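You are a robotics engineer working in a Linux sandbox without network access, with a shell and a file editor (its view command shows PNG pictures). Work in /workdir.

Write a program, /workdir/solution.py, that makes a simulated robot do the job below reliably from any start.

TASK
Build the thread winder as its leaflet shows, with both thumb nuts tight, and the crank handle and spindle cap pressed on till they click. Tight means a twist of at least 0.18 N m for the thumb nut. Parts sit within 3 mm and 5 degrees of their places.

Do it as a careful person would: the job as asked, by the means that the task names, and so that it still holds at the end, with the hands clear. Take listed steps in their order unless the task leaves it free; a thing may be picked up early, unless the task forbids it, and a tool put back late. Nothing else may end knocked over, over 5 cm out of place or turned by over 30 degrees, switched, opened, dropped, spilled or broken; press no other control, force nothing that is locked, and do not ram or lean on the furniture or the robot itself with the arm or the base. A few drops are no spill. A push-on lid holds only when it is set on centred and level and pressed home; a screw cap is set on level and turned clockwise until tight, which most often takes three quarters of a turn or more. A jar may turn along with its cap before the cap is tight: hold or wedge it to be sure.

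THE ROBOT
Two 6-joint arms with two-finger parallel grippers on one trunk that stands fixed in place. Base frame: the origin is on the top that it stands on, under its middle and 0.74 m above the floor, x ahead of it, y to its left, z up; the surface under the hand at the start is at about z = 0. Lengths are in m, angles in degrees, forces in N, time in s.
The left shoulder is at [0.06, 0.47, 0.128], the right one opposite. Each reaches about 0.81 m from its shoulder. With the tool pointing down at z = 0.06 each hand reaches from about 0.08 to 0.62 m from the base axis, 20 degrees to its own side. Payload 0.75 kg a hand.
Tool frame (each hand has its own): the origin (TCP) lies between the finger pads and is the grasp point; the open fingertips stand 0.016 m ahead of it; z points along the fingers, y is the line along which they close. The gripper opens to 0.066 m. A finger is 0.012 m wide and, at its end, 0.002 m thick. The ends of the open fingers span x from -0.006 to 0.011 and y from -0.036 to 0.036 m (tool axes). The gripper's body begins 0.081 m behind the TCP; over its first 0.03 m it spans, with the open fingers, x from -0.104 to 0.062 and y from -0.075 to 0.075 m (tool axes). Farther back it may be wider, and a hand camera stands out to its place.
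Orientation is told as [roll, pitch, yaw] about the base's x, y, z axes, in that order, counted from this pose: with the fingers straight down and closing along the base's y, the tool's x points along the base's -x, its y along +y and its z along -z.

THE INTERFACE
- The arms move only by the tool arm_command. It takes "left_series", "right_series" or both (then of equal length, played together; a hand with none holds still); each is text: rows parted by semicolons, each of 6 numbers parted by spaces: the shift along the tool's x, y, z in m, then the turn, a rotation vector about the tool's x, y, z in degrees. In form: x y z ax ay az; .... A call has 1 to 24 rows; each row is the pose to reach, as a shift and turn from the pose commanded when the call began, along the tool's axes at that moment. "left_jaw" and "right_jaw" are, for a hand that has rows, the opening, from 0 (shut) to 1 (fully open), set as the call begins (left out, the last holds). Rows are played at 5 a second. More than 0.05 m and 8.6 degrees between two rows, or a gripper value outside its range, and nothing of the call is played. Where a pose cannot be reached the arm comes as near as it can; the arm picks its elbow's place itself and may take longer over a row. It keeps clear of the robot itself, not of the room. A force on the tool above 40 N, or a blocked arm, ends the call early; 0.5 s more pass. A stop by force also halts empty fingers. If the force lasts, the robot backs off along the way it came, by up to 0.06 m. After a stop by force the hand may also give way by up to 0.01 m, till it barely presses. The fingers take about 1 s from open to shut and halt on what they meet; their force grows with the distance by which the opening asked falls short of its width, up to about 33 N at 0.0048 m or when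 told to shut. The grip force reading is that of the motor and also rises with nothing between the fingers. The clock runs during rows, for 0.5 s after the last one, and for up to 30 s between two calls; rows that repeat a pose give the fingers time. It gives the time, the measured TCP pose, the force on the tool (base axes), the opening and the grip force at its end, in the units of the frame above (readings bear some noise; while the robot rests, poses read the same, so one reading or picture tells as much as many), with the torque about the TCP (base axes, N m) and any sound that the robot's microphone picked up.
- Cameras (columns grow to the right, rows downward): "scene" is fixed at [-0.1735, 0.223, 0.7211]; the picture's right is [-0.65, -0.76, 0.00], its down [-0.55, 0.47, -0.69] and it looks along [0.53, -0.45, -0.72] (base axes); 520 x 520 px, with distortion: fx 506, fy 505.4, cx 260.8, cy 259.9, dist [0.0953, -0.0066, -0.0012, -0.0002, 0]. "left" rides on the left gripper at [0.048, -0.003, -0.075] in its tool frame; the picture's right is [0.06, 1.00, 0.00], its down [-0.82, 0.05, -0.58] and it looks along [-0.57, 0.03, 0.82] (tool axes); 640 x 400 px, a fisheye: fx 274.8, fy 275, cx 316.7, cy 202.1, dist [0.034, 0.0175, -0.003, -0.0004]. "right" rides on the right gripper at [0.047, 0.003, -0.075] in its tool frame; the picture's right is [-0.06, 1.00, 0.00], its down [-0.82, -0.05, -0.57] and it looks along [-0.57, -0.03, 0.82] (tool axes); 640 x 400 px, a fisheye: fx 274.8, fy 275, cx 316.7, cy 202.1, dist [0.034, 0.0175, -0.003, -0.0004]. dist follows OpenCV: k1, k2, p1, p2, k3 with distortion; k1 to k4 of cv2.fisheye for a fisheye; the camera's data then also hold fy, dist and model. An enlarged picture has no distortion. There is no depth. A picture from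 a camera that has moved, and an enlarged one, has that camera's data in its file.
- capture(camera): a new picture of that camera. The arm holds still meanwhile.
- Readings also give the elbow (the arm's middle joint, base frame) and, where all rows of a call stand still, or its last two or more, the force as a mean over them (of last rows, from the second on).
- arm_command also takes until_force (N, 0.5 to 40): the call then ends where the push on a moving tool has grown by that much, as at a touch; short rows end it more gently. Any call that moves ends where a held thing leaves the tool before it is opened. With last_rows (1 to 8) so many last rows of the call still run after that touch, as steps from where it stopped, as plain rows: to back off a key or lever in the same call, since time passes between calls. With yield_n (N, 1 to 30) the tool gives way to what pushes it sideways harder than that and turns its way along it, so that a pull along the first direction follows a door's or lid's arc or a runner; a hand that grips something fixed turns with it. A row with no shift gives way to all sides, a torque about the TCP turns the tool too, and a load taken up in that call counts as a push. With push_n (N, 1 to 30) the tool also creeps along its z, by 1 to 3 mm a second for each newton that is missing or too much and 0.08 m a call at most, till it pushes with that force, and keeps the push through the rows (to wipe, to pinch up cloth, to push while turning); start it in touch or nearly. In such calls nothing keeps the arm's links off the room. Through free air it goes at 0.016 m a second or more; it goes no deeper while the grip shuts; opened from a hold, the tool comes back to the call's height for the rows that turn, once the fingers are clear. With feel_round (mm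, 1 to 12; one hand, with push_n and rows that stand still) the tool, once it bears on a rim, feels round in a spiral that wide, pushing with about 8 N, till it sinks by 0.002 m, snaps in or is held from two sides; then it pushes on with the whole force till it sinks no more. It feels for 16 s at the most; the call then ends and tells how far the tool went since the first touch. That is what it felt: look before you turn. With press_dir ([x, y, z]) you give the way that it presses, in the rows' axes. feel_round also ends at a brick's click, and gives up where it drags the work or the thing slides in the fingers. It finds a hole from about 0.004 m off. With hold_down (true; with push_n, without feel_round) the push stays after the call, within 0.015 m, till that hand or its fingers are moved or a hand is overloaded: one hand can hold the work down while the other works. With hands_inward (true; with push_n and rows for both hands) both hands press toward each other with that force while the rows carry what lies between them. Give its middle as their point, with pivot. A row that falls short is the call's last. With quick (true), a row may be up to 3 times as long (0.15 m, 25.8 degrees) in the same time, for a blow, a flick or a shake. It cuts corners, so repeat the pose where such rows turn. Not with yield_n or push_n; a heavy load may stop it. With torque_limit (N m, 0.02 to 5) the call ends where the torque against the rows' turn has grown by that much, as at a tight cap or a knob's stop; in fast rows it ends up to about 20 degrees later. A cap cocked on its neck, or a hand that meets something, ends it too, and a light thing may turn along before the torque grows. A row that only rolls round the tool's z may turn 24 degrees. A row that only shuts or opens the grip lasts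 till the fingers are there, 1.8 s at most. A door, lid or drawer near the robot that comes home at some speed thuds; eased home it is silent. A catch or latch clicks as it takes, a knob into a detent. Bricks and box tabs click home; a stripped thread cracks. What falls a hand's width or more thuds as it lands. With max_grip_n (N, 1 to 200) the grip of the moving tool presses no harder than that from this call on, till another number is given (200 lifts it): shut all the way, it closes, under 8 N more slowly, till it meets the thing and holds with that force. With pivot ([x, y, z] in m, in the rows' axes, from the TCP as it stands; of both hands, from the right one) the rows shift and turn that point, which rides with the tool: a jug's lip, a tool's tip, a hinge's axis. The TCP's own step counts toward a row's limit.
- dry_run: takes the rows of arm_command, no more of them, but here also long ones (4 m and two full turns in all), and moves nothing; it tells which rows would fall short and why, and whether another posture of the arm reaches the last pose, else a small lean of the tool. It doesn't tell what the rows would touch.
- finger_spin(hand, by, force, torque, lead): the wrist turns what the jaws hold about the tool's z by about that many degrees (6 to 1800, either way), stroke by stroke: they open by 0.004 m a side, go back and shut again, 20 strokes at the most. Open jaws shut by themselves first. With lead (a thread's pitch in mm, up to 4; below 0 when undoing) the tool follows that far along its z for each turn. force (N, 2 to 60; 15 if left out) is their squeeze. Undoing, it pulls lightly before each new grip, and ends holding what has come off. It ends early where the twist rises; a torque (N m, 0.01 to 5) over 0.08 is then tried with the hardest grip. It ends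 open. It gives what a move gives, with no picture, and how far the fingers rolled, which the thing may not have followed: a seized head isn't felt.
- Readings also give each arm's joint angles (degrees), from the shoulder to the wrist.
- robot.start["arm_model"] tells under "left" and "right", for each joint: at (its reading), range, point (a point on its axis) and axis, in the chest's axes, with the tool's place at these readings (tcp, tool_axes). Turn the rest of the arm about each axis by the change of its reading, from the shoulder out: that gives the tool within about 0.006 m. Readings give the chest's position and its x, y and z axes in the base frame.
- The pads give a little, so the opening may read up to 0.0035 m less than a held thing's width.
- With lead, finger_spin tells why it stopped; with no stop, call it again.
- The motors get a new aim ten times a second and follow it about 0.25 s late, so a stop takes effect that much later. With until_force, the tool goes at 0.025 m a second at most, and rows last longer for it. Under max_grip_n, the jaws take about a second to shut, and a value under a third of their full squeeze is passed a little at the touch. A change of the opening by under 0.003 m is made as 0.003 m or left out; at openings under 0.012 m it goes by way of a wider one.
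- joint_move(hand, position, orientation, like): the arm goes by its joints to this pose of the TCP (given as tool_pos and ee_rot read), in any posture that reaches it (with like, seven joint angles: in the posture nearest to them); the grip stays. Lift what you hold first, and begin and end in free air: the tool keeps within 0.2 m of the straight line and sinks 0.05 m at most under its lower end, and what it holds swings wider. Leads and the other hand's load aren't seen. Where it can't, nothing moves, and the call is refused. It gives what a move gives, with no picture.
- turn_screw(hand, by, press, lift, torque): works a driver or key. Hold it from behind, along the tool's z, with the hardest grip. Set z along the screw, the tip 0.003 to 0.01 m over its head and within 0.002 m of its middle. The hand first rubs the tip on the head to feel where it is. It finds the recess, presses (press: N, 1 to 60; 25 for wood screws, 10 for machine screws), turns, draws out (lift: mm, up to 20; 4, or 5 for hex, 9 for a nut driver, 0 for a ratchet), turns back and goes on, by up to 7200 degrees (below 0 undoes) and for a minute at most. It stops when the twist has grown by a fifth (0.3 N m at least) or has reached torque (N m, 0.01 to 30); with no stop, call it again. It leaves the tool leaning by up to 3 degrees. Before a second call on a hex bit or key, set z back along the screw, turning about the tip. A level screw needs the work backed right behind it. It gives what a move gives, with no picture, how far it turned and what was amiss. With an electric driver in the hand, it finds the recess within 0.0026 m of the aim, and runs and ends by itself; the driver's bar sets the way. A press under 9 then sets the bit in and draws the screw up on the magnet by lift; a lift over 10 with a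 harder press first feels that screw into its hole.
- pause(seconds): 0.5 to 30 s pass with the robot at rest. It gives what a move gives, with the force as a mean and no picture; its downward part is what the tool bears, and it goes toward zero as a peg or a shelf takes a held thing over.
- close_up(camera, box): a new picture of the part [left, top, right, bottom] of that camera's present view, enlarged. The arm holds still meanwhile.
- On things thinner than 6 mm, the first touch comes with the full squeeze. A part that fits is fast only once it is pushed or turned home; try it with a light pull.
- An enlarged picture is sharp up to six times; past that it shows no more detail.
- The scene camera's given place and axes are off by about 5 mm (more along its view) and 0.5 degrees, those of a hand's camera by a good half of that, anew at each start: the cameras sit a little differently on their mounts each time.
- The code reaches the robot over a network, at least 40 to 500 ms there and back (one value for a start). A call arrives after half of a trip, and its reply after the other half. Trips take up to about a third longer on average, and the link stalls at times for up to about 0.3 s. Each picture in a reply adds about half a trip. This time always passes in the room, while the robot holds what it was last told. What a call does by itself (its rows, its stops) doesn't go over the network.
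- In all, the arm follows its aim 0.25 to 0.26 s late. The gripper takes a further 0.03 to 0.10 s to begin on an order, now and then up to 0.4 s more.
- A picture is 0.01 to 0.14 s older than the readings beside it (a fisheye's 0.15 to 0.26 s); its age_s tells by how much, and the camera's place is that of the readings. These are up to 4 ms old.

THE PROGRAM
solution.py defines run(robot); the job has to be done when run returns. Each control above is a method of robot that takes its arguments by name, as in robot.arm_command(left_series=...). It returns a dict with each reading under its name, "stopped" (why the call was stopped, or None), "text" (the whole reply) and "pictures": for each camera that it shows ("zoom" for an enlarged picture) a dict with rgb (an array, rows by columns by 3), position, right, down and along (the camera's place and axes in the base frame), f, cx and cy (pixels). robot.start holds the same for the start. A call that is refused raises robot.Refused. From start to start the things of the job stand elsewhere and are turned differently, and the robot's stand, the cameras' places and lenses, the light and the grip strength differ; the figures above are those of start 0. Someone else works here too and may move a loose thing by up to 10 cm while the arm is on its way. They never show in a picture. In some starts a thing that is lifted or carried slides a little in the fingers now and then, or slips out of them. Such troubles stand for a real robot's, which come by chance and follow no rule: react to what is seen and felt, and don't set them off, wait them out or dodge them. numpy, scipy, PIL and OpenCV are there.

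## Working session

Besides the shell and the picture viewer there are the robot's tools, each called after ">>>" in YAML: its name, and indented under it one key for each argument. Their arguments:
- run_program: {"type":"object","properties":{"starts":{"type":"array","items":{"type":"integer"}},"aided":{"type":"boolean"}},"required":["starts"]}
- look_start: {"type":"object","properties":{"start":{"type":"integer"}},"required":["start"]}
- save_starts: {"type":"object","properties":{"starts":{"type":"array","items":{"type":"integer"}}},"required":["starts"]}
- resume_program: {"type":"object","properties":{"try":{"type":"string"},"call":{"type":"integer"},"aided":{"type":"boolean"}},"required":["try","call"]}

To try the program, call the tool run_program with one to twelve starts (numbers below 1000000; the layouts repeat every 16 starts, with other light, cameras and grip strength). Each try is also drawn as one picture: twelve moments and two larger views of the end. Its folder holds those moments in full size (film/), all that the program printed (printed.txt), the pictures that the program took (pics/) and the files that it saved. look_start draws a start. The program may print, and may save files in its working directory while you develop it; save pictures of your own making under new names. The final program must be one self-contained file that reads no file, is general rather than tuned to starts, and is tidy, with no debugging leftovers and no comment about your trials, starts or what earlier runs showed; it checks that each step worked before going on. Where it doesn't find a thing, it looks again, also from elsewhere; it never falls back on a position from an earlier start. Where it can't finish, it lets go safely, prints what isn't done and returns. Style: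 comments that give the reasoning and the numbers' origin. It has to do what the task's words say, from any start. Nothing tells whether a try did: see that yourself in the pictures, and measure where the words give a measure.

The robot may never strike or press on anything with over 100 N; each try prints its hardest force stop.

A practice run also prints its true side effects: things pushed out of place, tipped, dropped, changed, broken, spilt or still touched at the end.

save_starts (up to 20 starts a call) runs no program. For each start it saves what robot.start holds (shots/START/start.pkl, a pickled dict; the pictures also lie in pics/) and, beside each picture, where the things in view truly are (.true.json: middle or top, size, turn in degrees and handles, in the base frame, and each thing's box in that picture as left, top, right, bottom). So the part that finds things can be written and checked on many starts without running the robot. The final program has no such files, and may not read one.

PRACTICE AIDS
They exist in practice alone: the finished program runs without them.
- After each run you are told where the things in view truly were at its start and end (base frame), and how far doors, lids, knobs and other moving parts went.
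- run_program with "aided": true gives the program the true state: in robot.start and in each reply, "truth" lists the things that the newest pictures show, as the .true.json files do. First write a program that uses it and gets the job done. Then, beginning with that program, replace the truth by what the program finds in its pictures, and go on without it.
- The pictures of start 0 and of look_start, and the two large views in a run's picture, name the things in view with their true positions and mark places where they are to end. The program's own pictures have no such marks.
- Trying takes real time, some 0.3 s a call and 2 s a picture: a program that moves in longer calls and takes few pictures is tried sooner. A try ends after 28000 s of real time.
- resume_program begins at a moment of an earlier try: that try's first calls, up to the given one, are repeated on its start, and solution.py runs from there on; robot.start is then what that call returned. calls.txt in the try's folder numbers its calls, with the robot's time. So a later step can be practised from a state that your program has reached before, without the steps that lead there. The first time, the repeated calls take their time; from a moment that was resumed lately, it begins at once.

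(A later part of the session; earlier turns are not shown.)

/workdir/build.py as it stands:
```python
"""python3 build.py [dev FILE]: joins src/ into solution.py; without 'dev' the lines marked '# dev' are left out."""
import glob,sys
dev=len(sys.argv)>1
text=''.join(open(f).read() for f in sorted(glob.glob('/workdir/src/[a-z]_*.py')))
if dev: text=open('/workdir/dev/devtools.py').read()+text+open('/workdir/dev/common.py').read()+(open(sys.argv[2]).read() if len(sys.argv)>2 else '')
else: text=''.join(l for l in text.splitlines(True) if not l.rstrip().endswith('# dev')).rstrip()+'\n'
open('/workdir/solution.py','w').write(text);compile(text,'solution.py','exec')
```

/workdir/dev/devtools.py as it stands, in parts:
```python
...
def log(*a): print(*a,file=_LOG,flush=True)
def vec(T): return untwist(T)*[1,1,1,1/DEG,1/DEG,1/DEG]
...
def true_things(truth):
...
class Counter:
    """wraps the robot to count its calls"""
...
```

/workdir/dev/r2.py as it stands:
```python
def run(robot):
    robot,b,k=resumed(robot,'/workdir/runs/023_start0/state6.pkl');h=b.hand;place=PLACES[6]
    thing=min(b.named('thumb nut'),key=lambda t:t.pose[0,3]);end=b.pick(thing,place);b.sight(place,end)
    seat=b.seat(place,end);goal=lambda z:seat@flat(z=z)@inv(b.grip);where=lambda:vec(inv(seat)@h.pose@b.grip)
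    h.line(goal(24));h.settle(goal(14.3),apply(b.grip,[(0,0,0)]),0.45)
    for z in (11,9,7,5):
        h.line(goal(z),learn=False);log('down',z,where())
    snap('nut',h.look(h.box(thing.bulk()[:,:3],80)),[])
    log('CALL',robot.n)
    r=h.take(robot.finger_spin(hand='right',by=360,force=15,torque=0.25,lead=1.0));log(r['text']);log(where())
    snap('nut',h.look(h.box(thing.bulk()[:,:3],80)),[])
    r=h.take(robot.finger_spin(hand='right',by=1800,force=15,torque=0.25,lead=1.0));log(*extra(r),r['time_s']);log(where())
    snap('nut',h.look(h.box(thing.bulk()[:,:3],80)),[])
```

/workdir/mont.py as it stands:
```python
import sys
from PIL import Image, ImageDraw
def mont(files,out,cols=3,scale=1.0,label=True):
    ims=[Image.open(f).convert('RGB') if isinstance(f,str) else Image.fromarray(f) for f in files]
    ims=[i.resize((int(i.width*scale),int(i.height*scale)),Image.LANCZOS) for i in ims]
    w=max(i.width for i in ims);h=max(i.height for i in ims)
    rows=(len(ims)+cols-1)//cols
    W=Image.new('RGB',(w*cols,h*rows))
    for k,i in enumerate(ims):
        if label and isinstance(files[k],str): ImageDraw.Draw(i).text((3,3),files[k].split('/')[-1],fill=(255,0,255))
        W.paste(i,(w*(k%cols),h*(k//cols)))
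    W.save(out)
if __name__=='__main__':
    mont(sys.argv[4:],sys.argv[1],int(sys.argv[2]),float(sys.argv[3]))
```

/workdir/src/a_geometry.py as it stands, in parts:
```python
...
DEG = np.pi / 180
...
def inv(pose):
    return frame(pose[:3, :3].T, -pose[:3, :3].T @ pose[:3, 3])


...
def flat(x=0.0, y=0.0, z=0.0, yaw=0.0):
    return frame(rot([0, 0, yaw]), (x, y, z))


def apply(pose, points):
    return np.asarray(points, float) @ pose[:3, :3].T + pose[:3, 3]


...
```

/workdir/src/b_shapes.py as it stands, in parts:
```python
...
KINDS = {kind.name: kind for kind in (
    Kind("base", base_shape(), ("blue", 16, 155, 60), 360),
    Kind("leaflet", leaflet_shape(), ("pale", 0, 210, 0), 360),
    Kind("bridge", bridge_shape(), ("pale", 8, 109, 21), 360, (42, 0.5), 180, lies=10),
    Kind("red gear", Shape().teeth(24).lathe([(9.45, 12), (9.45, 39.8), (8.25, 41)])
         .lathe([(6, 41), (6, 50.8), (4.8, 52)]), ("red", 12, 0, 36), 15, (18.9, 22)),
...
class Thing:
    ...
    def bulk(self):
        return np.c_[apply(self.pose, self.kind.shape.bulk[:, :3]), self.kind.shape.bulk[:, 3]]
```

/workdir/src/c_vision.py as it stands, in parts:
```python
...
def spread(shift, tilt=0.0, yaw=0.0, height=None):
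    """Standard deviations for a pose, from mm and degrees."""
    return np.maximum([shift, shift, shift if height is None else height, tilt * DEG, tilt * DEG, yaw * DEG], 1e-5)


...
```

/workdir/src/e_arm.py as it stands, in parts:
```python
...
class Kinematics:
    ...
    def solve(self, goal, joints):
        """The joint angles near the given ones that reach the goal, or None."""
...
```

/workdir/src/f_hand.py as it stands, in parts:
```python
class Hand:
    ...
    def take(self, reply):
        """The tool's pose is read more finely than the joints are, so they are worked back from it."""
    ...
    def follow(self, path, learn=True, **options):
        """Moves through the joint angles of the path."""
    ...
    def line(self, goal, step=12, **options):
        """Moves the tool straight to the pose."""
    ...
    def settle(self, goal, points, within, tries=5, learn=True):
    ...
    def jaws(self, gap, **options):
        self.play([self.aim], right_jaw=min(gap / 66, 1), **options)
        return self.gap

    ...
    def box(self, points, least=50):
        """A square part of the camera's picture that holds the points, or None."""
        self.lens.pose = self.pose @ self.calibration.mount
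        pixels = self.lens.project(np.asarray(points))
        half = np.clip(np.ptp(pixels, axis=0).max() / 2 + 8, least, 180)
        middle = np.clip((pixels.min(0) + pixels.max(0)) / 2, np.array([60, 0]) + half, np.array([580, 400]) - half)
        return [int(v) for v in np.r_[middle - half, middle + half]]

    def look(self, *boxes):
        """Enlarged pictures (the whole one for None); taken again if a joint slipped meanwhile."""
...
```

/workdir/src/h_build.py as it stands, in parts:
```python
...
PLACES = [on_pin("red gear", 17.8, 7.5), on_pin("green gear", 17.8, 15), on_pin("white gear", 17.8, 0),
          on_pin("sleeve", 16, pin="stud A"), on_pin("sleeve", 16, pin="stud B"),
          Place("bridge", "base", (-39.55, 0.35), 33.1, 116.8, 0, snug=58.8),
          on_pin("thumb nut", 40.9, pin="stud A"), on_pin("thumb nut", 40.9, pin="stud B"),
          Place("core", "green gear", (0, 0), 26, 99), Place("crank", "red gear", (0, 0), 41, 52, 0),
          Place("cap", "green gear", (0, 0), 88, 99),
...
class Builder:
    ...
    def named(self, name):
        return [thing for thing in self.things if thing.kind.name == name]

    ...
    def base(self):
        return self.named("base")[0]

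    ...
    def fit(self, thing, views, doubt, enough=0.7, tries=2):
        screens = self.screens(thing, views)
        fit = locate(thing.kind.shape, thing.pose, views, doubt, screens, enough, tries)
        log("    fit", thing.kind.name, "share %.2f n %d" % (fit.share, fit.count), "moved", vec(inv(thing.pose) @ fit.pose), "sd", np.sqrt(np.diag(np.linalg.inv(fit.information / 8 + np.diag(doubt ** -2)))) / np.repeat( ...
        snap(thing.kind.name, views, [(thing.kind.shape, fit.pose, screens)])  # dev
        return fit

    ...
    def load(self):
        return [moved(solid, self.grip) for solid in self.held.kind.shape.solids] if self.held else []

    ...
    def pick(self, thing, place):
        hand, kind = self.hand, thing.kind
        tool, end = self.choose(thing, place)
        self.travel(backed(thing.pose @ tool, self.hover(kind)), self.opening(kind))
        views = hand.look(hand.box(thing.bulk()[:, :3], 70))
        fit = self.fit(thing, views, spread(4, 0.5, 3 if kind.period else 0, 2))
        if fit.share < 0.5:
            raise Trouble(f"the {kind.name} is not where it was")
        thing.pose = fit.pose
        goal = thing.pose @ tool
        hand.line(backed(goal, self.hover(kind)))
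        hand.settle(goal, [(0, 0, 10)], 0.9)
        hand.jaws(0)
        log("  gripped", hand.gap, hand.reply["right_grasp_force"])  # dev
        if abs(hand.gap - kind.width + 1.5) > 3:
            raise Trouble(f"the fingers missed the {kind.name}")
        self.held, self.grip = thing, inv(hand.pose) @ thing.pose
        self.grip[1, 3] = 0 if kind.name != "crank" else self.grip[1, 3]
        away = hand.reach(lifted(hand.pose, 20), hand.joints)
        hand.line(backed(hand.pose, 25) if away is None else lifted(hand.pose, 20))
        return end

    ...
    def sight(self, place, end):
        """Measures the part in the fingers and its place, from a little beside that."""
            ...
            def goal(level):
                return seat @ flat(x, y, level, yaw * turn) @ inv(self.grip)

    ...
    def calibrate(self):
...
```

```bash
cd /workdir && ls runs | tail -5; ls runs/024_start0 runs/024_start0/fits; cat runs/024_start0/log.txt | tail -20; ls shots | head -50; cat shots/0/pics/*scene*.true.json | head -c 3000
```

```text
021_start0
021_start3
022_start0
023_start0
024_start0
runs/024_start0:
calls.txt
film
film.png
fits
log.txt
pics
printed.txt
solution.py

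runs/024_start0/fits:
001_0_thumb_nut.png
  choose thumb nut score 12.3 pitch,turn,end,src,dst [  0.     0.   150.    13.84  12.35] at [423.43 -59.95  -0.02]
    route rise 45 spare 8.6 ends [28.06 35.  ]
      play 16 t 296.5 F [-8.1, -8.8, -2.8] gap 44.3 off [ 0.45 -0.41  0.46 -0.18  0.18  0.52] 
      play 16 t 300.4 F [4.2, 5.0, 0.8] gap 44.3 off [ 0.05  0.45 -0.12  0.09  0.16  0.14] 
    look again 0.9384279331209904
    fit thumb nut share 0.41 n 140 moved [-2.48  0.95  1.88 -0.06 -0.18 -2.42] sd [0.24 0.13 0.62 0.49 0.47 1.95]
    snap 1 thumb nut
0
1
10
11
12
13
14
15
2
3
4
5
6
7
8
9
{"time_s": 0.0, "things": [{"name": "winder base", "centre": [0.246, -0.223, 0.033], "size": [0.31, 0.12, 0.066], "yaw": -101.0, "tilt": 0, "foot_top_z": [0.0, 0.066], "box": [209, 231, 387, 347]}, {"name": "large red gear", "centre": [0.157, 0.03, 0.026], "size": [0.077, 0.077, 0.052], "yaw": -95.0, "tilt": 0, "foot_top_z": [0.0, 0.052], "box": [193, 382, 245, 433]}, {"name": "white gear", "centre": [0.327, 0.009, 0.006], "size": [0.052, 0.052, 0.012], "yaw": -65.0, "tilt": 0, "foot_top_z": [0.0, 0.012], "box": [153, 316, 185, 345]}, {"name": "green spindle gear", "centre": [0.442, 0.055, 0.05], "size": [0.041, 0.041, 0.099], "yaw": -77.0, "tilt": 0, "foot_top_z": [0.0, 0.099], "box": [95, 267, 124, 316]}, {"name": "bridge plate", "centre": [0.389, -0.218, 0.014], "size": [0.218, 0.042, 0.008], "yaw": -87.0, "tilt": 0, "foot_top_z": [0.01, 0.018], "box": [198, 214, 293, 283]}, {"name": "spacer sleeve", "centre": [0.363, -0.074, 0.009], "size": [0.016, 0.016, 0.017], "yaw": -73.0, "tilt": 0, "foot_top_z": [0.0, 0.017], "box": [191, 286, 201, 299]}, {"name": "spacer sleeve", "centre": [0.388, 0.004, 0.009], "size": [0.016, 0.016, 0.017], "yaw": -67.0, "tilt": 0, "foot_top_z": [0.0, 0.017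], "box": [147, 300, 157, 313]}, {"name": "empty yellow core", "centre": [0.266, -0.422, 0.031], "size": [0.027, 0.027, 0.062], "yaw": -99.0, "tilt": 0, "foot_top_z": [0.0, 0.062], "box": [356, 209, 374, 241]}, {"name": "thread guide", "centre": [0.365, -0.382, 0.036], "size": [0.018, 0.018, 0.072], "yaw": -119.0, "tilt": 0, "foot_top_z": [0.0, 0.072], "box": [311, 194, 320, 224]}, {"name": "tension disc", "centre": [0.454, -0.262, 0.005], "size": [0.03, 0.03, 0.009], "yaw": -91.0, "tilt": 0, "foot_top_z": [0.0, 0.009], "box": [237, 217, 251, 229]}, {"name": "tension disc", "centre": [0.375, -0.466, 0.005], "size": [0.03, 0.03, 0.009], "yaw": -123.0, "tilt": 0, "foot_top_z": [0.0, 0.009], "box": [332, 194, 346, 206]}, {"name": "teal thread spool", "centre": [0.453, -0.486, 0.046], "size": [0.037, 0.037, 0.092], "yaw": -101.0, "tilt": 0, "foot_top_z": [0.0, 0.092], "box": [312, 144, 332, 186]}, {"name": "thumb nut", "centre": [0.411, -0.051, 0.007], "size": [0.027, 0.027, 0.013], "yaw": 81.0, "tilt": 0, "foot_top_z": [0.0, 0.013], "box": [163, 276, 179, 291]}, {"name": "thumb nut", "centre": [0.452, -0.197, 0.007], "size": [0.027, 0.027, 0.013], "yaw": 90.0, "tilt": 0, "foot_top_z": [0.0, 0.013], "box": [213, 231, 227, 243]}, {"name": "crank handle", "centre": [0.218, -0.508, 0.019], "size": [0.061, 0.024, 0.038], "yaw": -63.0, "tilt": 0, "foot_top_z": [0.0, 0.038], "box": [404, 215, 418, 238]}, {"name": "spindle cap", "centre": [0.197, -0.446, 0.008], "size": [0.022, 0.022, 0.015], "yaw": 109.0, "tilt": 0, "foot_top_z": [0.0, 0.015], "box": [392, 241, 404, 253]}]}
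```

View /workdir/runs/024_start0/fits/001_0_thumb_nut.png

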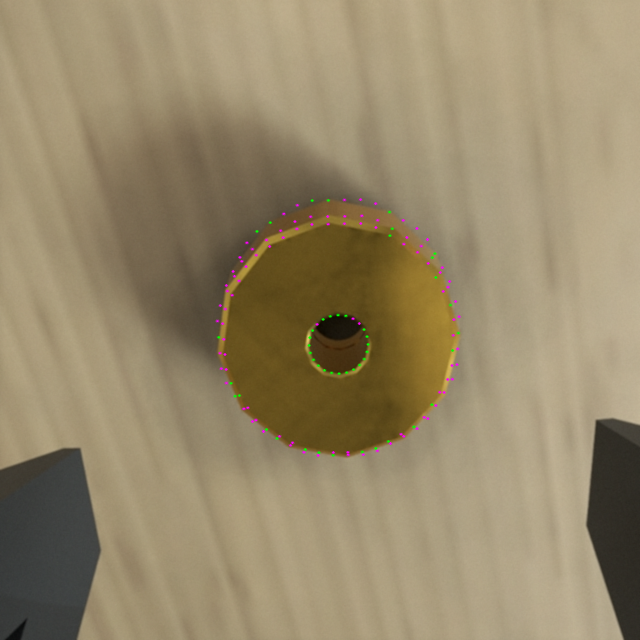

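```bash
cd /workdir && ls runs/024_start0/pics runs/024_start0/film | head -40; tail -5 runs/024_start0/calls.txt
```

```text
runs/024_start0/film:
00_62s.png
01_74s.png
02_91s.png
03_103s.png
04_119s.png
05_134s.png
06_165s.png
07_185s.png
08_213s.png
09_237s.png
10_278s.png
11_303s.png

runs/024_start0/pics:
253_zoom.json
253_zoom.png
255_zoom.json
255_zoom.png
215 300.4 s arm_command
216 300.5 s close_up
217 301.6 s pause
218 301.7 s close_up
219 302.9 s pause
```

```bash
cd /workdir && python3 - <<'E'
import re
p='src/h_build.py';s=open(p).read()
s=s.replace("fit = self.fit(thing, views, spread(4, 0.5, 3 if kind.period else 0, 2))","fit = self.fit(thing, views, spread(4, 0.5, 0 if not kind.period else 10 if kind.name == 'thumb nut' else 3, 2))")
open(p,'w').write(s)
E
python3 build.py dev dev/r2.py
```

```text
(no output)
```

>>> resume_program:
  try: "023_start0"
  call: 213
  aided: true

```text
start 0: the program ran to its end; ended at 464 s after 36 calls; force stops 0; side effects: none; picture: runs/025_start0/film.png
truly, at the start (base frame, m): winder base middle [0.246, -0.223, 0.033], turned -101.0 degrees; large red gear middle [0.157, 0.03, 0.026], turned -95.0 degrees; white gear middle [0.327, 0.009, 0.006], turned -65.0 degrees; green spindle gear middle [0.442, 0.055, 0.05], turned -77.0 degrees; bridge plate middle [0.389, -0.218, 0.014], turned -87.0 degrees; spacer sleeve middle [0.363, -0.074, 0.009], turned -73.0 degrees; spacer sleeve middle [0.388, 0.004, 0.009], turned -67.0 degrees; empty yellow core middle [0.266, -0.422, 0.031], turned -99.0 degrees; thread guide middle [0.365, -0.382, 0.036], turned -119.0 degrees; tension disc middle [0.454, -0.262, 0.005], turned -91.0 degrees; tension disc middle [0.375, -0.466, 0.005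], turned -123.0 degrees; teal thread spool middle [0.453, -0.486, 0.046], turned -101.0 degrees; thumb nut middle [0.411, -0.051, 0.007], turned 81.0 degrees; thumb nut middle [0.452, -0.197, 0.007], turned 90.0 degrees; crank handle middle [0.218, -0.508, 0.019], turned -63.0 degrees; spindle cap middle [0.197, -0.446, 0.008], turned 109.0 degrees
truly, at the end (base frame, m): winder base middle [0.246, -0.223, 0.033], turned -101.0 degrees; large red gear middle [0.263, -0.142, 0.044], turned -49.0 degrees; white gear middle [0.251, -0.2, 0.024], turned 134.0 degrees; green spindle gear middle [0.242, -0.242, 0.068], turned -86.0 degrees; bridge plate middle [0.254, -0.184, 0.037], turned -102.0 degrees; spacer sleeve middle [0.274, -0.088, 0.025], turned -56.0 degrees; empty yellow core middle [0.266, -0.422, 0.031], turned -99.0 degrees; thread guide middle [0.365, -0.382, 0.036], turned -119.0 degrees; tension disc middle [0.454, -0.262, 0.005], turned -91.0 degrees; tension disc middle [0.375, -0.466, 0.005], turned -123.0 degrees; teal thread spool middle [0.453, -0.486, 0.046], turned -101.0 degrees; thumb nut middle [0.273, -0.088, 0.053], turned -76.0 degrees; thumb nut middle [0.452, -0.197, 0.007], turned 90.0 degrees; crank handle middle [0.218, -0.508, 0.019], turned -63.0 degrees; spindle cap middle [0.197, -0.446, 0.008], turned 109.0 degrees; wooden rest middle [0.389, -0.217, 0.005], turned -86.0 degrees
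```

```bash
cd /workdir && cat runs/025_start0/log.txt | cut -c1-260; ls runs/025_start0/fits; python3 mont.py /tmp/a.png 3 0.7 runs/025_start0/fits/*.png
```

```text
  choose thumb nut score 12.3 pitch,turn,end,src,dst [  0.     0.   150.    13.84  12.35] at [423.43 -59.95  -0.02]
    route rise 45 spare 8.6 ends [28.06 35.  ]
      play 16 t 296.4 F [-7.8, -8.7, -2.9] gap 44.3 off [ 0.44 -0.47  0.7  -0.18  0.    0.5 ] 
      play 16 t 300.2 F [-7.1, -7.2, -1.7] gap 44.3 off [0.18 0.2  0.31 0.27 0.07 0.14] 
    fit thumb nut share 0.85 n 136 moved [ -2.19   1.18   0.01   0.05  -0.   -14.23] sd [0.17 0.11 0.42 0.47 0.44 1.23]
    snap 1 thumb nut
      play 5 t 303.3 F [5.9, 6.6, 0.1] gap 44.3 off [ 0.15  0.51  0.05 -0.21 -0.22  0.13] 
      play 6 t 305.2 F [-3.8, -2.5, -1.6] gap 44.3 off [ 0.11  0.31 -0.29  0.14  0.49  0.02] 
      play 3 t 306.4 F [6.0, 6.8, -0.1] gap 44.3 off [-0.09  0.27 -0.27  0.15  0.08  0.09] 
    settle [1.92 0.72] sag [-0.01  1.21  0.57 -0.06  0.   -0.03] slack [0.32 0.8  0.45 0.18 0.25 0.24]
      play 1 t 307.6 F [6.8, 6.5, 0.2] gap 25.1 off [-0.04  0.17 -0.13  0.06 -0.2   0.11] 
  gripped 25.1 33.2
      play 4 t 309.0 F [2.8, 2.7, -1.0] gap 25.1 off [-0.01  0.21  0.18  0.06 -0.36  0.04] 
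    vantage 37 cost 0.48 (28, 0, 0)
    route rise 0 spare 2.6 ends [26.72 15.11]
      play 10 t 312.4 F [6.0, 8.7, -1.9] gap 25.1 off [ 0.05  0.35 -0.23  0.04 -0.01 -0.3 ] 
    fit thumb nut share 0.72 n 130 moved [ 0.56  0.18 -0.3   0.11 -0.35 -0.41] sd [0.19 0.14 0.26 0.67 0.54 1.02]
    snap 2 thumb nut
    fit base share 0.79 n 154 moved [ 2.08 -0.52  0.57 -0.19  0.28 -0.02] sd [0.19 0.62 0.99 0.26 0.2  0.24]
    snap 3 base
      play 5 t 315.7 F [0.9, 0.1, -0.1] gap 25.1 off [ 0.1  -0.34 -0.05  0.02  0.07  0.04] 
      play 4 t 317.1 F [-0.7, 0.1, -1.9] gap 25.1 off [ 0.07 -0.08 -0.05 -0.12 -0.04 -0.04] 
      play 3 t 318.3 F [1.3, 2.6, -0.1] gap 25.1 off [ 0.05 -0.05 -0.09 -0.09  0.06  0.03] 
      play 3 t 319.5 F [-0.5, -0.2, -2.6] gap 25.1 off [ 0.03 -0.11  0.26  0.04 -0.15 -0.05] 
      play 3 t 320.7 F [-0.1, -2.0, -1.2] gap 25.1 off [ 0.06  0.12 -0.06 -0.1   0.27 -0.05] 
      play 3 t 321.9 F [-0.4, 0.4, -0.6] gap 25.1 off [ 0.02 -0.15 -0.09  0.17 -0.1  -0.1 ] 
      play 3 t 323.1 F [2.3, 1.7, -2.0] gap 25.1 off [ 0.06  0.09 -0.04 -0.19 -0.11 -0.03] 
    settle [0.65 0.46 0.87 0.88 1.43 0.59] sag [ 0.03  1.15  0.64 -0.08 -0.12 -0.03] slack [0.31 0.78 0.45 0.17 0.25 0.24]
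      play 3 t 324.2 F [0.5, -0.5, -1.5] gap 25.1 off [ 0.04 -0.06  0.13 -0.03  0.04 -0.03] 
down 11 [-0.88  0.07 10.84 -0.05  0.11  0.09]
      play 3 t 325.4 F [-0.4, -1.8, -1.3] gap 25.1 off [ 0.03 -0.14 -0.11  0.03  0.15 -0.09] 
down 9 [ 0.17  0.36 10.61  0.05 -0.09  0.1 ]
      play 3 t 326.6 F [1.4, 0.8, 2.1] gap 25.1 off [ 0.01 -0.08 -0.33  0.04  0.29  0.18] 
down 7 [ 0.87  0.37  9.2   0.06 -0.11 -0.19]
      play 3 t 327.8 F [-1.6, -2.9, -4.8] gap 25.1 off [ 0.02  0.04 -0.16 -0.    0.23  0.19] 
down 5 [ 0.01  0.21  5.51 -0.02  0.1  -0.16]
    look again 0.5313177684943884
    snap 4 nut
CALL 241
time_s: 400.7
left_tool_pos: [0.1999, 0.4005, 0.2772]
left_ee_rot: [0.4, 0.5, -0.1]
left_contact_force: [-0.7, 0.4, -0.6]
left_mean force: [0.11, 0.03, 0.09]
left_torque: [-0.02, 0.02, 0.0]
left_finger_gap: 0.066
left_grasp_force: 0.0
left_joint angles: [26.6, -36.9, 0.0, 112.8, -0.1, 104.8, 26.4]
left_elbow: [-0.0589, 0.5289, 0.4042]
right_tool_pos: [0.2718, -0.0897, 0.0419]
right_ee_rot: [-5.1, -0.1, -119.3]
right_contact_force: [-0.9, -2.0, 2.3]
right_mean force: [0.35, 0.35, 2.98]
right_torque: [0.09, -0.02, 0.01]
right_finger_gap: 0.0654
right_grasp_force: 0.2
right_joint angles: [58.6, 22.8, 0.0, 95.2, 5.7, 62.4, 175.2]
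right_elbow: [0.1491, -0.3239, 0.3821]
chest position: [0.0001, -0.0001, 0.128]
chest axes: [[1.0, 0.0, 0.0], [0.0, 1.0, 0.0], [0.0, 0.0, 1.0]]
fingers rolled: 143.0
strokes: 5
[   6.53    3.21  -19.32   -0.55    2.43 -163.63]
    snap 5 nut
stopped: the force on the tool changed by as much as was asked; the commanded pose is now the measured one fingers rolled: 14.0 strokes: 2 460.9
[ -0.1    8.21  -2.83   0.47   1.6  -65.94]
    look again 3.8065577687416225
    snap 6 nut
001_0_thumb_nut.png
002_0_thumb_nut.png
003_0_base.png
003_1_base.png
004_0_nut.png
005_0_nut.png
006_0_nut.png
```

View /tmp/a.png

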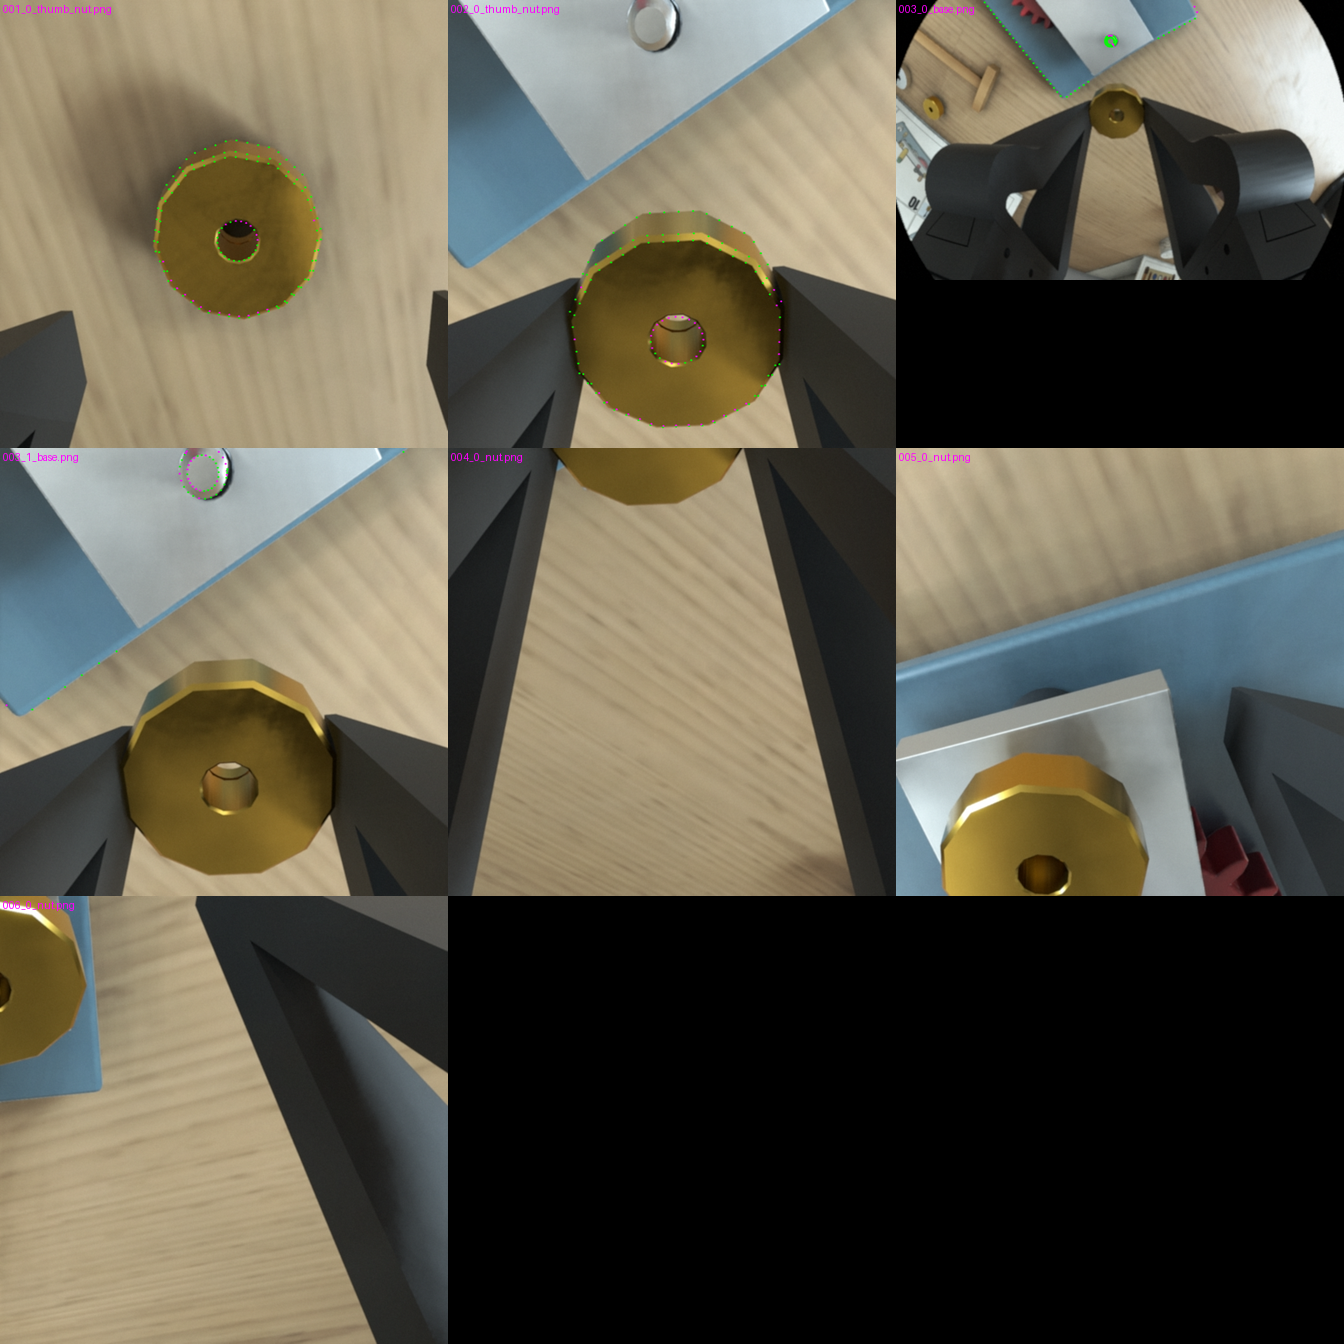

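```bash
cd /workdir && python3 - <<'E'
import pickle
s=pickle.load(open('shots/0/start.pkl','rb'))
print(s['arm_model']['right']['range'])
print(s['text'][-1500:] if 'text' in s else s.keys())
E
cat > dev/common.py <<'E'

def save(b,robot,k,**more):
    st=dict(things=[(t.kind.name,t.pose,t.fitted) for t in b.things],hand={k:v for k,v in b.hand.__dict__.items() if k in('sag','slack','aim','aim_known')},cal={k:v for k,v in b.hand.calibration.__dict__.items() if k!='kinematics'},start=b.start0,n=robot.n,k=k,held=None if b.held is None else b.things.index(b.held),grip=b.grip,more=more)
    pickle.dump(st,open('state%s.pkl'%k,'wb'))
    log('=== step',k,'call',robot.n,'t',b.hand.reply['time_s'],'cpu %.0f'%time.process_time())
def fresh(robot):
    robot=Counter(robot);b=Builder(robot);b.start0=robot.start
    robot.joint_move(hand='left',position=[0.2,0.4,0.28],orientation=[0,0,0])
    truth=true_things(robot.start['truth']);b.things=[Thing(KINDS[n],T) for n,T in truth]+[Thing(KINDS['leaflet'],flat(500,-210))];b.base.fitted=True
    b.calibrate();G=b.base.pose@inv(truth[0][1]);log('base vs truth',vec(inv(truth[0][1])@b.base.pose))
    for t in b.things[1:]: t.pose=G@t.pose
    return robot,b,0
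def resumed(robot,path):
    st=pickle.load(open(path,'rb'));now=robot.start;robot=Counter(robot,st['n']);robot.start=st['start'];b=Builder(robot);b.start0=st['start']
    b.hand.take(now);b.hand.__dict__.update(st['hand']);b.hand.calibration.__dict__.update(st['cal'])
    for n,T,f in st['things']: t=Thing(KINDS[n],T);t.fitted=f;b.things.append(t)
    if st.get('held') is not None: b.held=b.things[st['held']];b.grip=st['grip']
    b.more=st.get('more')
    return robot,b,st['k']
E
cat > dev/r2.py <<'E'
def run(robot):
    robot,b,k=resumed(robot,'/workdir/runs/023_start0/state6.pkl');h=b.hand;place=PLACES[6]
    thing=min(b.named('thumb nut'),key=lambda t:t.pose[0,3]);end=b.pick(thing,place);b.sight(place,end)
    seat=b.seat(place,end);goal=lambda z:seat@flat(z=z)@inv(b.grip);where=lambda:vec(inv(seat)@h.pose@b.grip)
    h.line(goal(24));h.settle(goal(14.3),apply(b.grip,[(0,0,0)]),0.45)
    for z in (11,7,3.5):
        h.line(goal(z),learn=False);log('down',z,where())
    save(b,robot,'nut',end=end)
    log('joints',h.read/DEG)
    # strokes about the nut's axis
    z=where()[2]
    def pose(a,z): return seat@flat(z=z,yaw=-a*DEG)@inv(b.grip)
    def turn(a0,a1,z0,z1,**o):
        path=[h.joints]
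        for s in np.linspace(0,1,int(abs(a1-a0)/7)+2)[1:]: path.append(h.kinematics.solve(pose(a0+s*(a1-a0),z0+s*(z1-z0)),path[-1]))
        return h.follow(path[1:],learn=False,**o)
    def measure():
        thing.pose=seat@flat(z=z)
        v=h.look(h.box(thing.bulk()[:,:3],70));f=b.fit(thing,v,spread(1.5,2,10,2));log('   NUT',vec(inv(seat)@f.pose))
    a=0;lo=-120;hi=30
    for i in range(6):
        ok=turn(a,hi,z-1,z-1.5,torque_limit=0.15);log('stroke',i,ok,where(),h.reply['right_torque'],h.read/DEG)
        if not ok: break
        z=where()[2]
        h.jaws(36);turn(hi,lo,z,z);a=lo;b.held=None;measure();h.jaws(0);log('   grip',h.gap,where())
    save(b,robot,'nut2',end=end,z=z)
E
python3 build.py dev dev/r2.py
```

```text
[[-175.0, 175.0], [-104.0, 70.0], [0.0, 0.0], [2.0, 178.0], [-175.0, 175.0], [-105.0, 126.0], [-175.0, 175.0]]
time_s: 0.0
left_tool_pos: [0.2878, 0.0007, 0.2125]
left_ee_rot: [1.2, 0.6, -0.5]
left_contact_force: [0.8, -1.0, 1.3]
left_torque: [0.09, 0.04, -0.01]
left_finger_gap: 0.066
left_grasp_force: 0.1
left_joint angles: [64.1, 41.4, 0.0, 29.4, 0.0, 110.6, 63.6]
left_elbow: [0.166, 0.251, 0.3138]
right_tool_pos: [0.3247, -0.3279, 0.322]
right_ee_rot: [-0.5, 0.9, 0.1]
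right_contact_force: [0.5, 2.0, -0.2]
right_torque: [0.01, 0.0, 0.0]
right_finger_gap: 0.066
right_grasp_force: 0.1
right_joint angles: [28.2, -8.0, 0.0, 80.9, 0.1, 108.2, 28.1]
right_elbow: [0.0749, -0.462, 0.4328]
chest position: [0.0001, -0.0001, 0.128]
chest axes: [[1.0, 0.0004, 0.0], [-0.0004, 1.0, 0.0], [0.0, 0.0, 1.0]]
```

>>> resume_program:
  try: "023_start0"
  call: 213
  aided: true

```text
start 0: the program ran to its end; ended at 421 s after 63 calls; force stops 0; side effects: none; picture: runs/026_start0/film.png
truly, at the start (base frame, m): winder base middle [0.246, -0.223, 0.033], turned -101.0 degrees; large red gear middle [0.157, 0.03, 0.026], turned -95.0 degrees; white gear middle [0.327, 0.009, 0.006], turned -65.0 degrees; green spindle gear middle [0.442, 0.055, 0.05], turned -77.0 degrees; bridge plate middle [0.389, -0.218, 0.014], turned -87.0 degrees; spacer sleeve middle [0.363, -0.074, 0.009], turned -73.0 degrees; spacer sleeve middle [0.388, 0.004, 0.009], turned -67.0 degrees; empty yellow core middle [0.266, -0.422, 0.031], turned -99.0 degrees; thread guide middle [0.365, -0.382, 0.036], turned -119.0 degrees; tension disc middle [0.454, -0.262, 0.005], turned -91.0 degrees; tension disc middle [0.375, -0.466, 0.005], turned -123.0 degrees; teal thread spool middle [0.453, -0.486, 0.046], turned -101.0 degrees; thumb nut middle [0.411, -0.051, 0.007], turned 81.0 degrees; thumb nut middle [0.452, -0.197, 0.007], turned 90.0 degrees; crank handle middle [0.218, -0.508, 0.019], turned -63.0 degrees; spindle cap middle [0.197, -0.446, 0.008], turned 109.0 degrees
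truly, at the end (base frame, m): winder base middle [0.246, -0.223, 0.033], turned -101.0 degrees; large red gear middle [0.263, -0.141, 0.044], turned -49.0 degrees; white gear middle [0.251, -0.2, 0.024], turned 134.0 degrees; green spindle gear middle [0.242, -0.242, 0.068], turned -86.0 degrees; bridge plate middle [0.254, -0.183, 0.037], turned -101.0 degrees; spacer sleeve middle [0.274, -0.088, 0.025], turned -56.0 degrees; empty yellow core middle [0.266, -0.422, 0.031], turned -99.0 degrees; thread guide middle [0.365, -0.382, 0.036], turned -119.0 degrees; tension disc middle [0.454, -0.262, 0.005], turned -91.0 degrees; tension disc middle [0.375, -0.466, 0.005], turned -123.0 degrees; teal thread spool middle [0.453, -0.486, 0.046], turned -101.0 degrees; thumb nut middle [0.273, -0.088, 0.052], turned -63.0 degrees; crank handle middle [0.218, -0.508, 0.019], turned -63.0 degrees; spindle cap middle [0.197, -0.446, 0.008], turned 109.0 degrees; wooden rest middle [0.389, -0.217, 0.005], turned -86.0 degrees; post cap middle [0.286, 0.137, 0.008], turned -90.0 degrees
```

```bash
cd /workdir && cat runs/026_start0/log.txt | tail -n +24 | cut -c1-220; python3 mont.py /tmp/a.png 3 0.6 $(ls runs/026_start0/fits/*.png | tail -n +5)
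```

```text
      play 3 t 319.4 F [-0.6, -0.5, -1.3] gap 25.1 off [-0.06 -0.06  0.05  0.18  0.12 -0.15] 
      play 3 t 320.6 F [1.1, -0.6, -1.9] gap 25.1 off [ 0.02 -0.12  0.11 -0.07 -0.04  0.11] 
    settle [2.32 0.67 0.35] sag [-0.03  1.1   0.79 -0.04 -0.23 -0.07] slack [0.33 0.8  0.42 0.15 0.22 0.23]
      play 3 t 321.8 F [-4.5, -7.0, -2.5] gap 25.1 off [ 0.02 -0.28  0.24  0.01  0.29  0.07] 
down 11 [-2.1  -0.22 12.06 -0.04  0.24 -0.05]
      play 3 t 323.0 F [0.7, 0.6, -0.4] gap 25.1 off [-0.   -0.03  0.01  0.17 -0.08  0.02] 
down 7 [ 0.18  0.63  7.2   0.17 -0.07 -0.09]
      play 3 t 324.1 F [-0.3, 0.3, -1.0] gap 25.1 off [ 0.02 -0.05 -0.32 -0.01  0.42  0.01] 
down 3.5 [ 0.35  0.21  5.43 -0.02  0.04  0.02]
=== step nut call 234 t 324.1 cpu 3
joints [59.08 21.19 92.28  3.95 67.53 13.04]
      play 7 t 327.3 F [-0.7, -1.2, -2.6] gap 25.1 off [ 0.03  0.02 -0.31  0.1   0.31 -0.22] 
stroke 0 True [  0.47   0.66   5.26   0.07   0.06 -29.79] [0.22, -0.08, 0.09] [58.78 20.98 92.65  4.39 67.16 42.37]
      play 1 t 328.3 F [0.5, 1.1, -0.7] gap 36.0 off [ 0.04 -0.   -0.28 -0.05  0.3  -0.16] 
      play 24 t 333.8 F [0.6, 1.5, 0.1] gap 36.0 off [-0.1  -0.34 -0.03  0.09 -0.06 -0.15] 
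    fit thumb nut share 0.71 n 140 moved [ 1.39 -0.7   0.06  0.36  0.01  0.  ] sd [0.13 0.16 0.24 0.54 0.61 0.91]
    snap 4 thumb nut
   NUT [ 1.39 -0.7   5.32  0.36  0.01  0.  ]
      play 1 t 336.2 F [-2.3, -6.2, 0.4] gap 25.1 off [-0.06 -0.34 -0.1   0.09  0.   -0.1 ] 
   grip 25.1 [  1.04   0.06   8.3   -0.32  -0.42 120.  ]
      play 24 t 341.6 F [-2.7, -4.3, 0.6] gap 25.1 off [ 0.11 -0.48 -0.08 -0.19  0.01 -0.03] 
stroke 1 True [  1.07   0.43   7.82   0.1   -0.58 -29.78] [-0.03, -0.23, 0.09] [58.86 20.5  92.89  4.11 66.82 42.56]
      play 1 t 342.6 F [-3.9, -5.0, 0.1] gap 36.0 off [ 0.1  -0.44 -0.14  0.03  0.24 -0.02] 
      play 24 t 348.0 F [-1.6, -2.1, -0.9] gap 36.0 off [-0.14 -0.26 -0.19  0.15  0.14 -0.08] 
    fit thumb nut share 0.71 n 140 moved [ 0.53 -0.67 -2.66  0.37  0.29  0.7 ] sd [0.14 0.17 0.26 0.56 0.64 0.95]
    snap 5 thumb nut
   NUT [ 0.53 -0.67  5.16  0.37  0.29  0.7 ]
      play 1 t 350.5 F [0.6, -0.6, -0.7] gap 25.1 off [-0.06 -0.24 -0.22 -0.06  0.1   0.08] 
   grip 25.1 [  1.38  -0.41  10.73  -0.37  -0.25 119.88]
      play 24 t 357.1 F [1.4, 2.6, 1.3] gap 25.1 off [ 0.07 -0.4  -0.09 -0.05  0.08 -0.1 ] 
stroke 2 True [  0.65   0.49   9.8    0.14  -0.39 -29.81] [-0.33, -0.02, 0.18] [58.82 20.38 92.66  4.24 67.31 42.49]
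      play 1 t 358.1 F [-1.7, -3.2, -0.1] gap 36.0 off [ 0.07 -0.42 -0.05  0.02  0.14 -0.13] 
      play 24 t 363.8 F [-0.5, -0.4, -0.6] gap 36.0 off [-0.09 -0.27 -0.06  0.01  0.09 -0.05] 
    look again 0.7179925880346071
    fit thumb nut share 0.76 n 140 moved [ 1.64 -0.83 -5.27  0.33 -0.01  0.68] sd [0.14 0.17 0.26 0.57 0.64 0.92]
    snap 6 thumb nut
   NUT [ 1.64 -0.83  4.53  0.33 -0.01  0.68]
      play 1 t 367.4 F [0.4, 0.1, -0.3] gap 25.1 off [-0.05 -0.26 -0.11  0.04  0.04 -0.02] 
   grip 25.1 [  0.89  -0.03  12.31  -0.27  -0.3  119.96]
      play 24 t 375.6 F [3.9, 5.1, 2.3] gap 25.1 off [-0.12 -0.35 -0.13  0.18 -0.01  0.04] 
stroke 3 True [  1.31  -0.06  11.56   0.36  -0.37 -30.23] [-0.21, 0.01, -0.03] [58.63 20.29 92.44  4.47 67.55 42.64]
      play 1 t 376.8 F [-1.7, -2.9, -1.1] gap 36.0 off [-0.08 -0.31 -0.2   0.08  0.38  0.14] 
      play 13 t 380.1 F [2.4, 5.2, 0.6] gap 36.0 off [-0.26 -0.06 -0.53  0.05  0.19  0.51] 
      play 12 t 383.1 F [4.0, 6.6, 0.5] gap 36.0 off [-0.14 -0.26 -0.13  0.12 -0.24  0.08] 
    fit thumb nut share 0.78 n 140 moved [ 1.44 -0.59 -7.49  0.43  0.03  1.04] sd [0.14 0.17 0.27 0.59 0.67 0.94]
    snap 7 thumb nut
   NUT [ 1.44 -0.59  4.07  0.43  0.03  1.04]
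      play 1 t 385.6 F [0.0, -1.2, 0.5] gap 0.0 off [-0.13 -0.33 -0.03  0.03  0.01  0.21] 
   grip 0.0 [  0.71  -0.78  14.22  -0.29  -0.31 119.64]
      play 24 t 391.1 F [-0.2, -1.2, 0.8] gap 0.0 off [-0.01 -0.32 -0.19  0.4  -0.02 -0.3 ] 
stroke 4 True [  1.31   1.61  13.43   0.57  -0.32 -29.86] [0.11, 0.0, 0.02] [58.74 20.19 92.22  4.69 67.83 42.3 ]
      play 1 t 392.3 F [-2.9, -4.7, 0.0] gap 36.0 off [ 0.01 -0.29 -0.26  0.31  0.23 -0.24] 
      play 24 t 397.8 F [-0.2, -1.8, -1.4] gap 36.0 off [-0.12 -0.3  -0.08  0.05 -0.05  0.04] 
    look again 0.7772808544464781
    fit thumb nut share 0.80 n 140 moved [ 1.48 -0.67 -9.43  0.34  0.01 -6.3 ] sd [0.15 0.17 0.28 0.6  0.67 0.97]
    snap 8 thumb nut
   NUT [ 1.48 -0.67  4.01  0.34  0.01 -6.3 ]
      play 1 t 401.6 F [0.7, 0.3, 1.3] gap 0.0 off [-0.09 -0.27 -0.17  0.12  0.13  0.04] 
   grip 0.0 [  0.87  -0.08  16.3   -0.19  -0.36 119.82]
      play 24 t 410.6 F [2.3, 3.9, 0.6] gap 0.0 off [-0.08 -0.24 -0.19  0.24 -0.13 -0.  ] 
stroke 5 True [  1.8    0.61  14.66   0.45  -0.4  -30.17] [-0.07, 0.17, 0.0] [58.67 20.13 92.06  4.53 68.02 42.6 ]
      play 1 t 411.8 F [-1.5, -3.0, -0.4] gap 36.0 off [-0.05 -0.19 -0.22  0.15  0.21  0.07] 
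      play 13 t 415.0 F [6.1, 9.6, -1.4] gap 36.0 off [-0.08  0.67 -0.71 -0.14  0.32  0.79] 
      play 12 t 418.0 F [0.6, 0.6, -0.9] gap 36.0 off [-0.09 -0.39  0.09  0.04 -0.13  0.08] 
    fit thumb nut share 0.47 n 140 moved [ 2.09 -2.44 -6.74  0.47 -0.12 -6.38] sd [0.25 0.29 0.38 0.94 0.99 1.27]
    snap 9 thumb nut
   NUT [ 2.09 -2.44  7.92  0.47 -0.12 -6.38]
      play 1 t 420.7 F [0.5, 2.2, 1.4] gap 0.0 off [-0.03 -0.34 -0.04  0.07 -0.16  0.13] 
   grip 0.0 [  1.2    0.28  17.43  -0.42  -0.5  119.81]
=== step nut2 call 276 t 420.7 cpu 5
```

View /tmp/a.png

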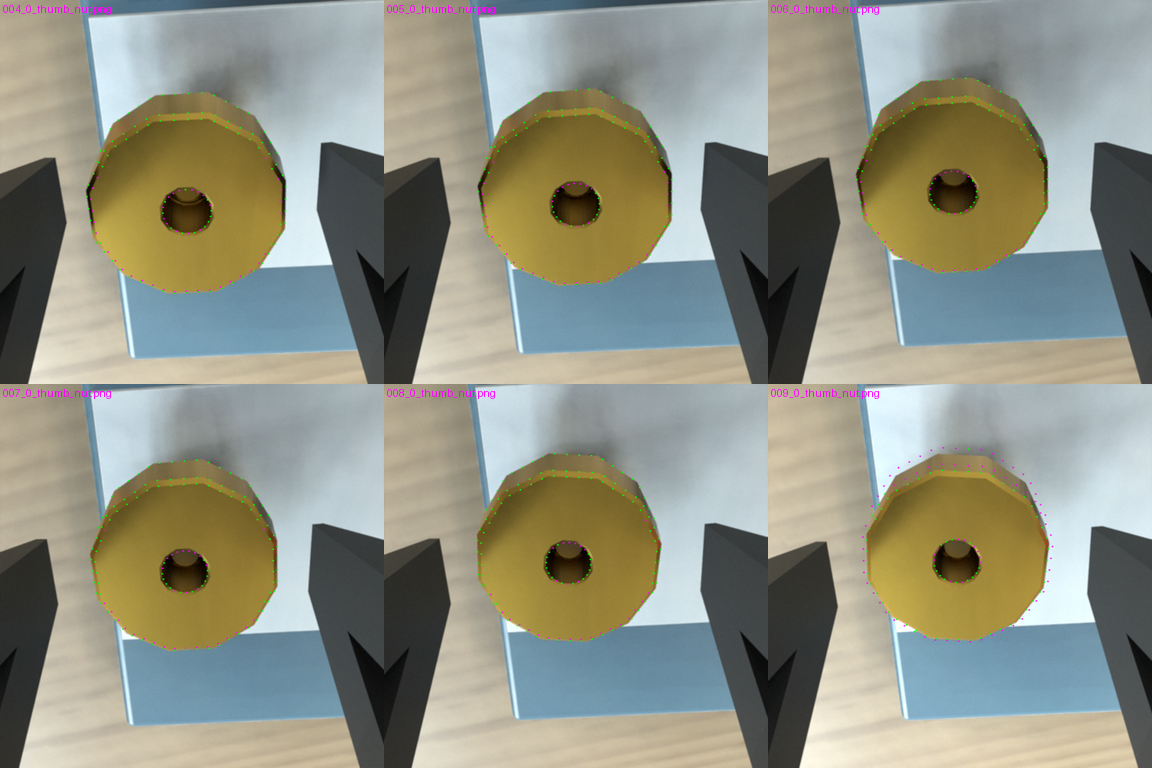

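```bash
cd /workdir && cat > dev/r2.py <<'E'
def run(robot):
    robot,b,k=resumed(robot,'/workdir/runs/026_start0/statenut.pkl');h=b.hand;place=PLACES[6];end=b.more['end'];thing=b.held
    seat=b.seat(place,end);where=lambda:vec(inv(seat)@h.pose@b.grip)
    z=where()[2]
    def pose(a,z): return seat@flat(z=z,yaw=-a*DEG)@inv(b.grip)
    def turn(a0,a1,z0,z1,**o):
        path=[h.joints]
        for s in np.linspace(0,1,int(abs(a1-a0)/6.8)+2)[1:]: path.append(h.kinematics.solve(pose(a0+s*(a1-a0),z0+s*(z1-z0)),path[-1]))
        return h.follow(path[1:],learn=False,**o)
    def measure():
        thing.pose=seat@flat(z=z)
        v=h.look(h.box(thing.bulk()[:,:3],70));f=b.fit(thing,v,spread(1.5,1,10,1));log('   NUT',vec(inv(seat)@f.pose));return (inv(seat)@f.pose)[2,3]
    a=0;lo=-120;hi=30
    for i in range(16):
        ok=turn(a,hi,z-0.5,z-1,torque_limit=0.15);log('stroke',i,ok,where(),h.reply['right_torque'],h.read/DEG)
        if not ok: break
        z-=(hi-a)/360
        h.jaws(36);turn(hi,lo,z,z);a=lo;b.held=None;h.settle(pose(lo,z),[(0,0,10)],0.7,2)
        m=measure() if i%3==0 or z<1.2 else 9
        h.jaws(0);log('   grip',h.gap,where(),'z',z)
        if z<0.7: break
    b.held=thing
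    save(b,robot,'nut2',end=end,z=z)
E
python3 build.py dev dev/r2.py
```

```text
(no output)
```

>>> resume_program:
  try: "026_start0"
  call: 234
  aided: true

```text
start 0: the program ran to its end; ended at 578 s after 120 calls; force stops 0; side effects: winder nut0 is still touched; picture: runs/027_start0/film.png
truly, at the start (base frame, m): winder base middle [0.246, -0.223, 0.033], turned -101.0 degrees; large red gear middle [0.157, 0.03, 0.026], turned -95.0 degrees; white gear middle [0.327, 0.009, 0.006], turned -65.0 degrees; green spindle gear middle [0.442, 0.055, 0.05], turned -77.0 degrees; bridge plate middle [0.389, -0.218, 0.014], turned -87.0 degrees; spacer sleeve middle [0.363, -0.074, 0.009], turned -73.0 degrees; spacer sleeve middle [0.388, 0.004, 0.009], turned -67.0 degrees; empty yellow core middle [0.266, -0.422, 0.031], turned -99.0 degrees; thread guide middle [0.365, -0.382, 0.036], turned -119.0 degrees; tension disc middle [0.454, -0.262, 0.005], turned -91.0 degrees; tension disc middle [0.375, -0.466, 0.005], turned -123.0 degrees; teal thread spool middle [0.453, -0.486, 0.046], turned -101.0 degrees; thumb nut middle [0.411, -0.051, 0.007], turned 81.0 degrees; thumb nut middle [0.452, -0.197, 0.007], turned 90.0 degrees; crank handle middle [0.218, -0.508, 0.019], turned -63.0 degrees; spindle cap middle [0.197, -0.446, 0.008], turned 109.0 degrees
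truly, at the end (base frame, m): winder base middle [0.246, -0.223, 0.033], turned -101.0 degrees; large red gear middle [0.263, -0.141, 0.044], turned -48.0 degrees; white gear middle [0.251, -0.2, 0.024], turned 134.0 degrees; green spindle gear middle [0.242, -0.242, 0.068], turned -86.0 degrees; bridge plate middle [0.254, -0.183, 0.037], turned -101.0 degrees; spacer sleeve middle [0.274, -0.088, 0.025], turned -56.0 degrees; empty yellow core middle [0.266, -0.422, 0.031], turned -99.0 degrees; thread guide middle [0.365, -0.382, 0.036], turned -119.0 degrees; tension disc middle [0.454, -0.262, 0.005], turned -91.0 degrees; tension disc middle [0.375, -0.466, 0.005], turned -123.0 degrees; teal thread spool middle [0.453, -0.486, 0.046], turned -101.0 degrees; thumb nut middle [0.273, -0.088, 0.048], turned 34.0 degrees; crank handle middle [0.218, -0.508, 0.019], turned -63.0 degrees; spindle cap middle [0.197, -0.446, 0.008], turned 109.0 degrees; wooden rest middle [0.389, -0.217, 0.005], turned -86.0 degrees; post cap middle [0.286, 0.137, 0.008], turned -90.0 degrees
```

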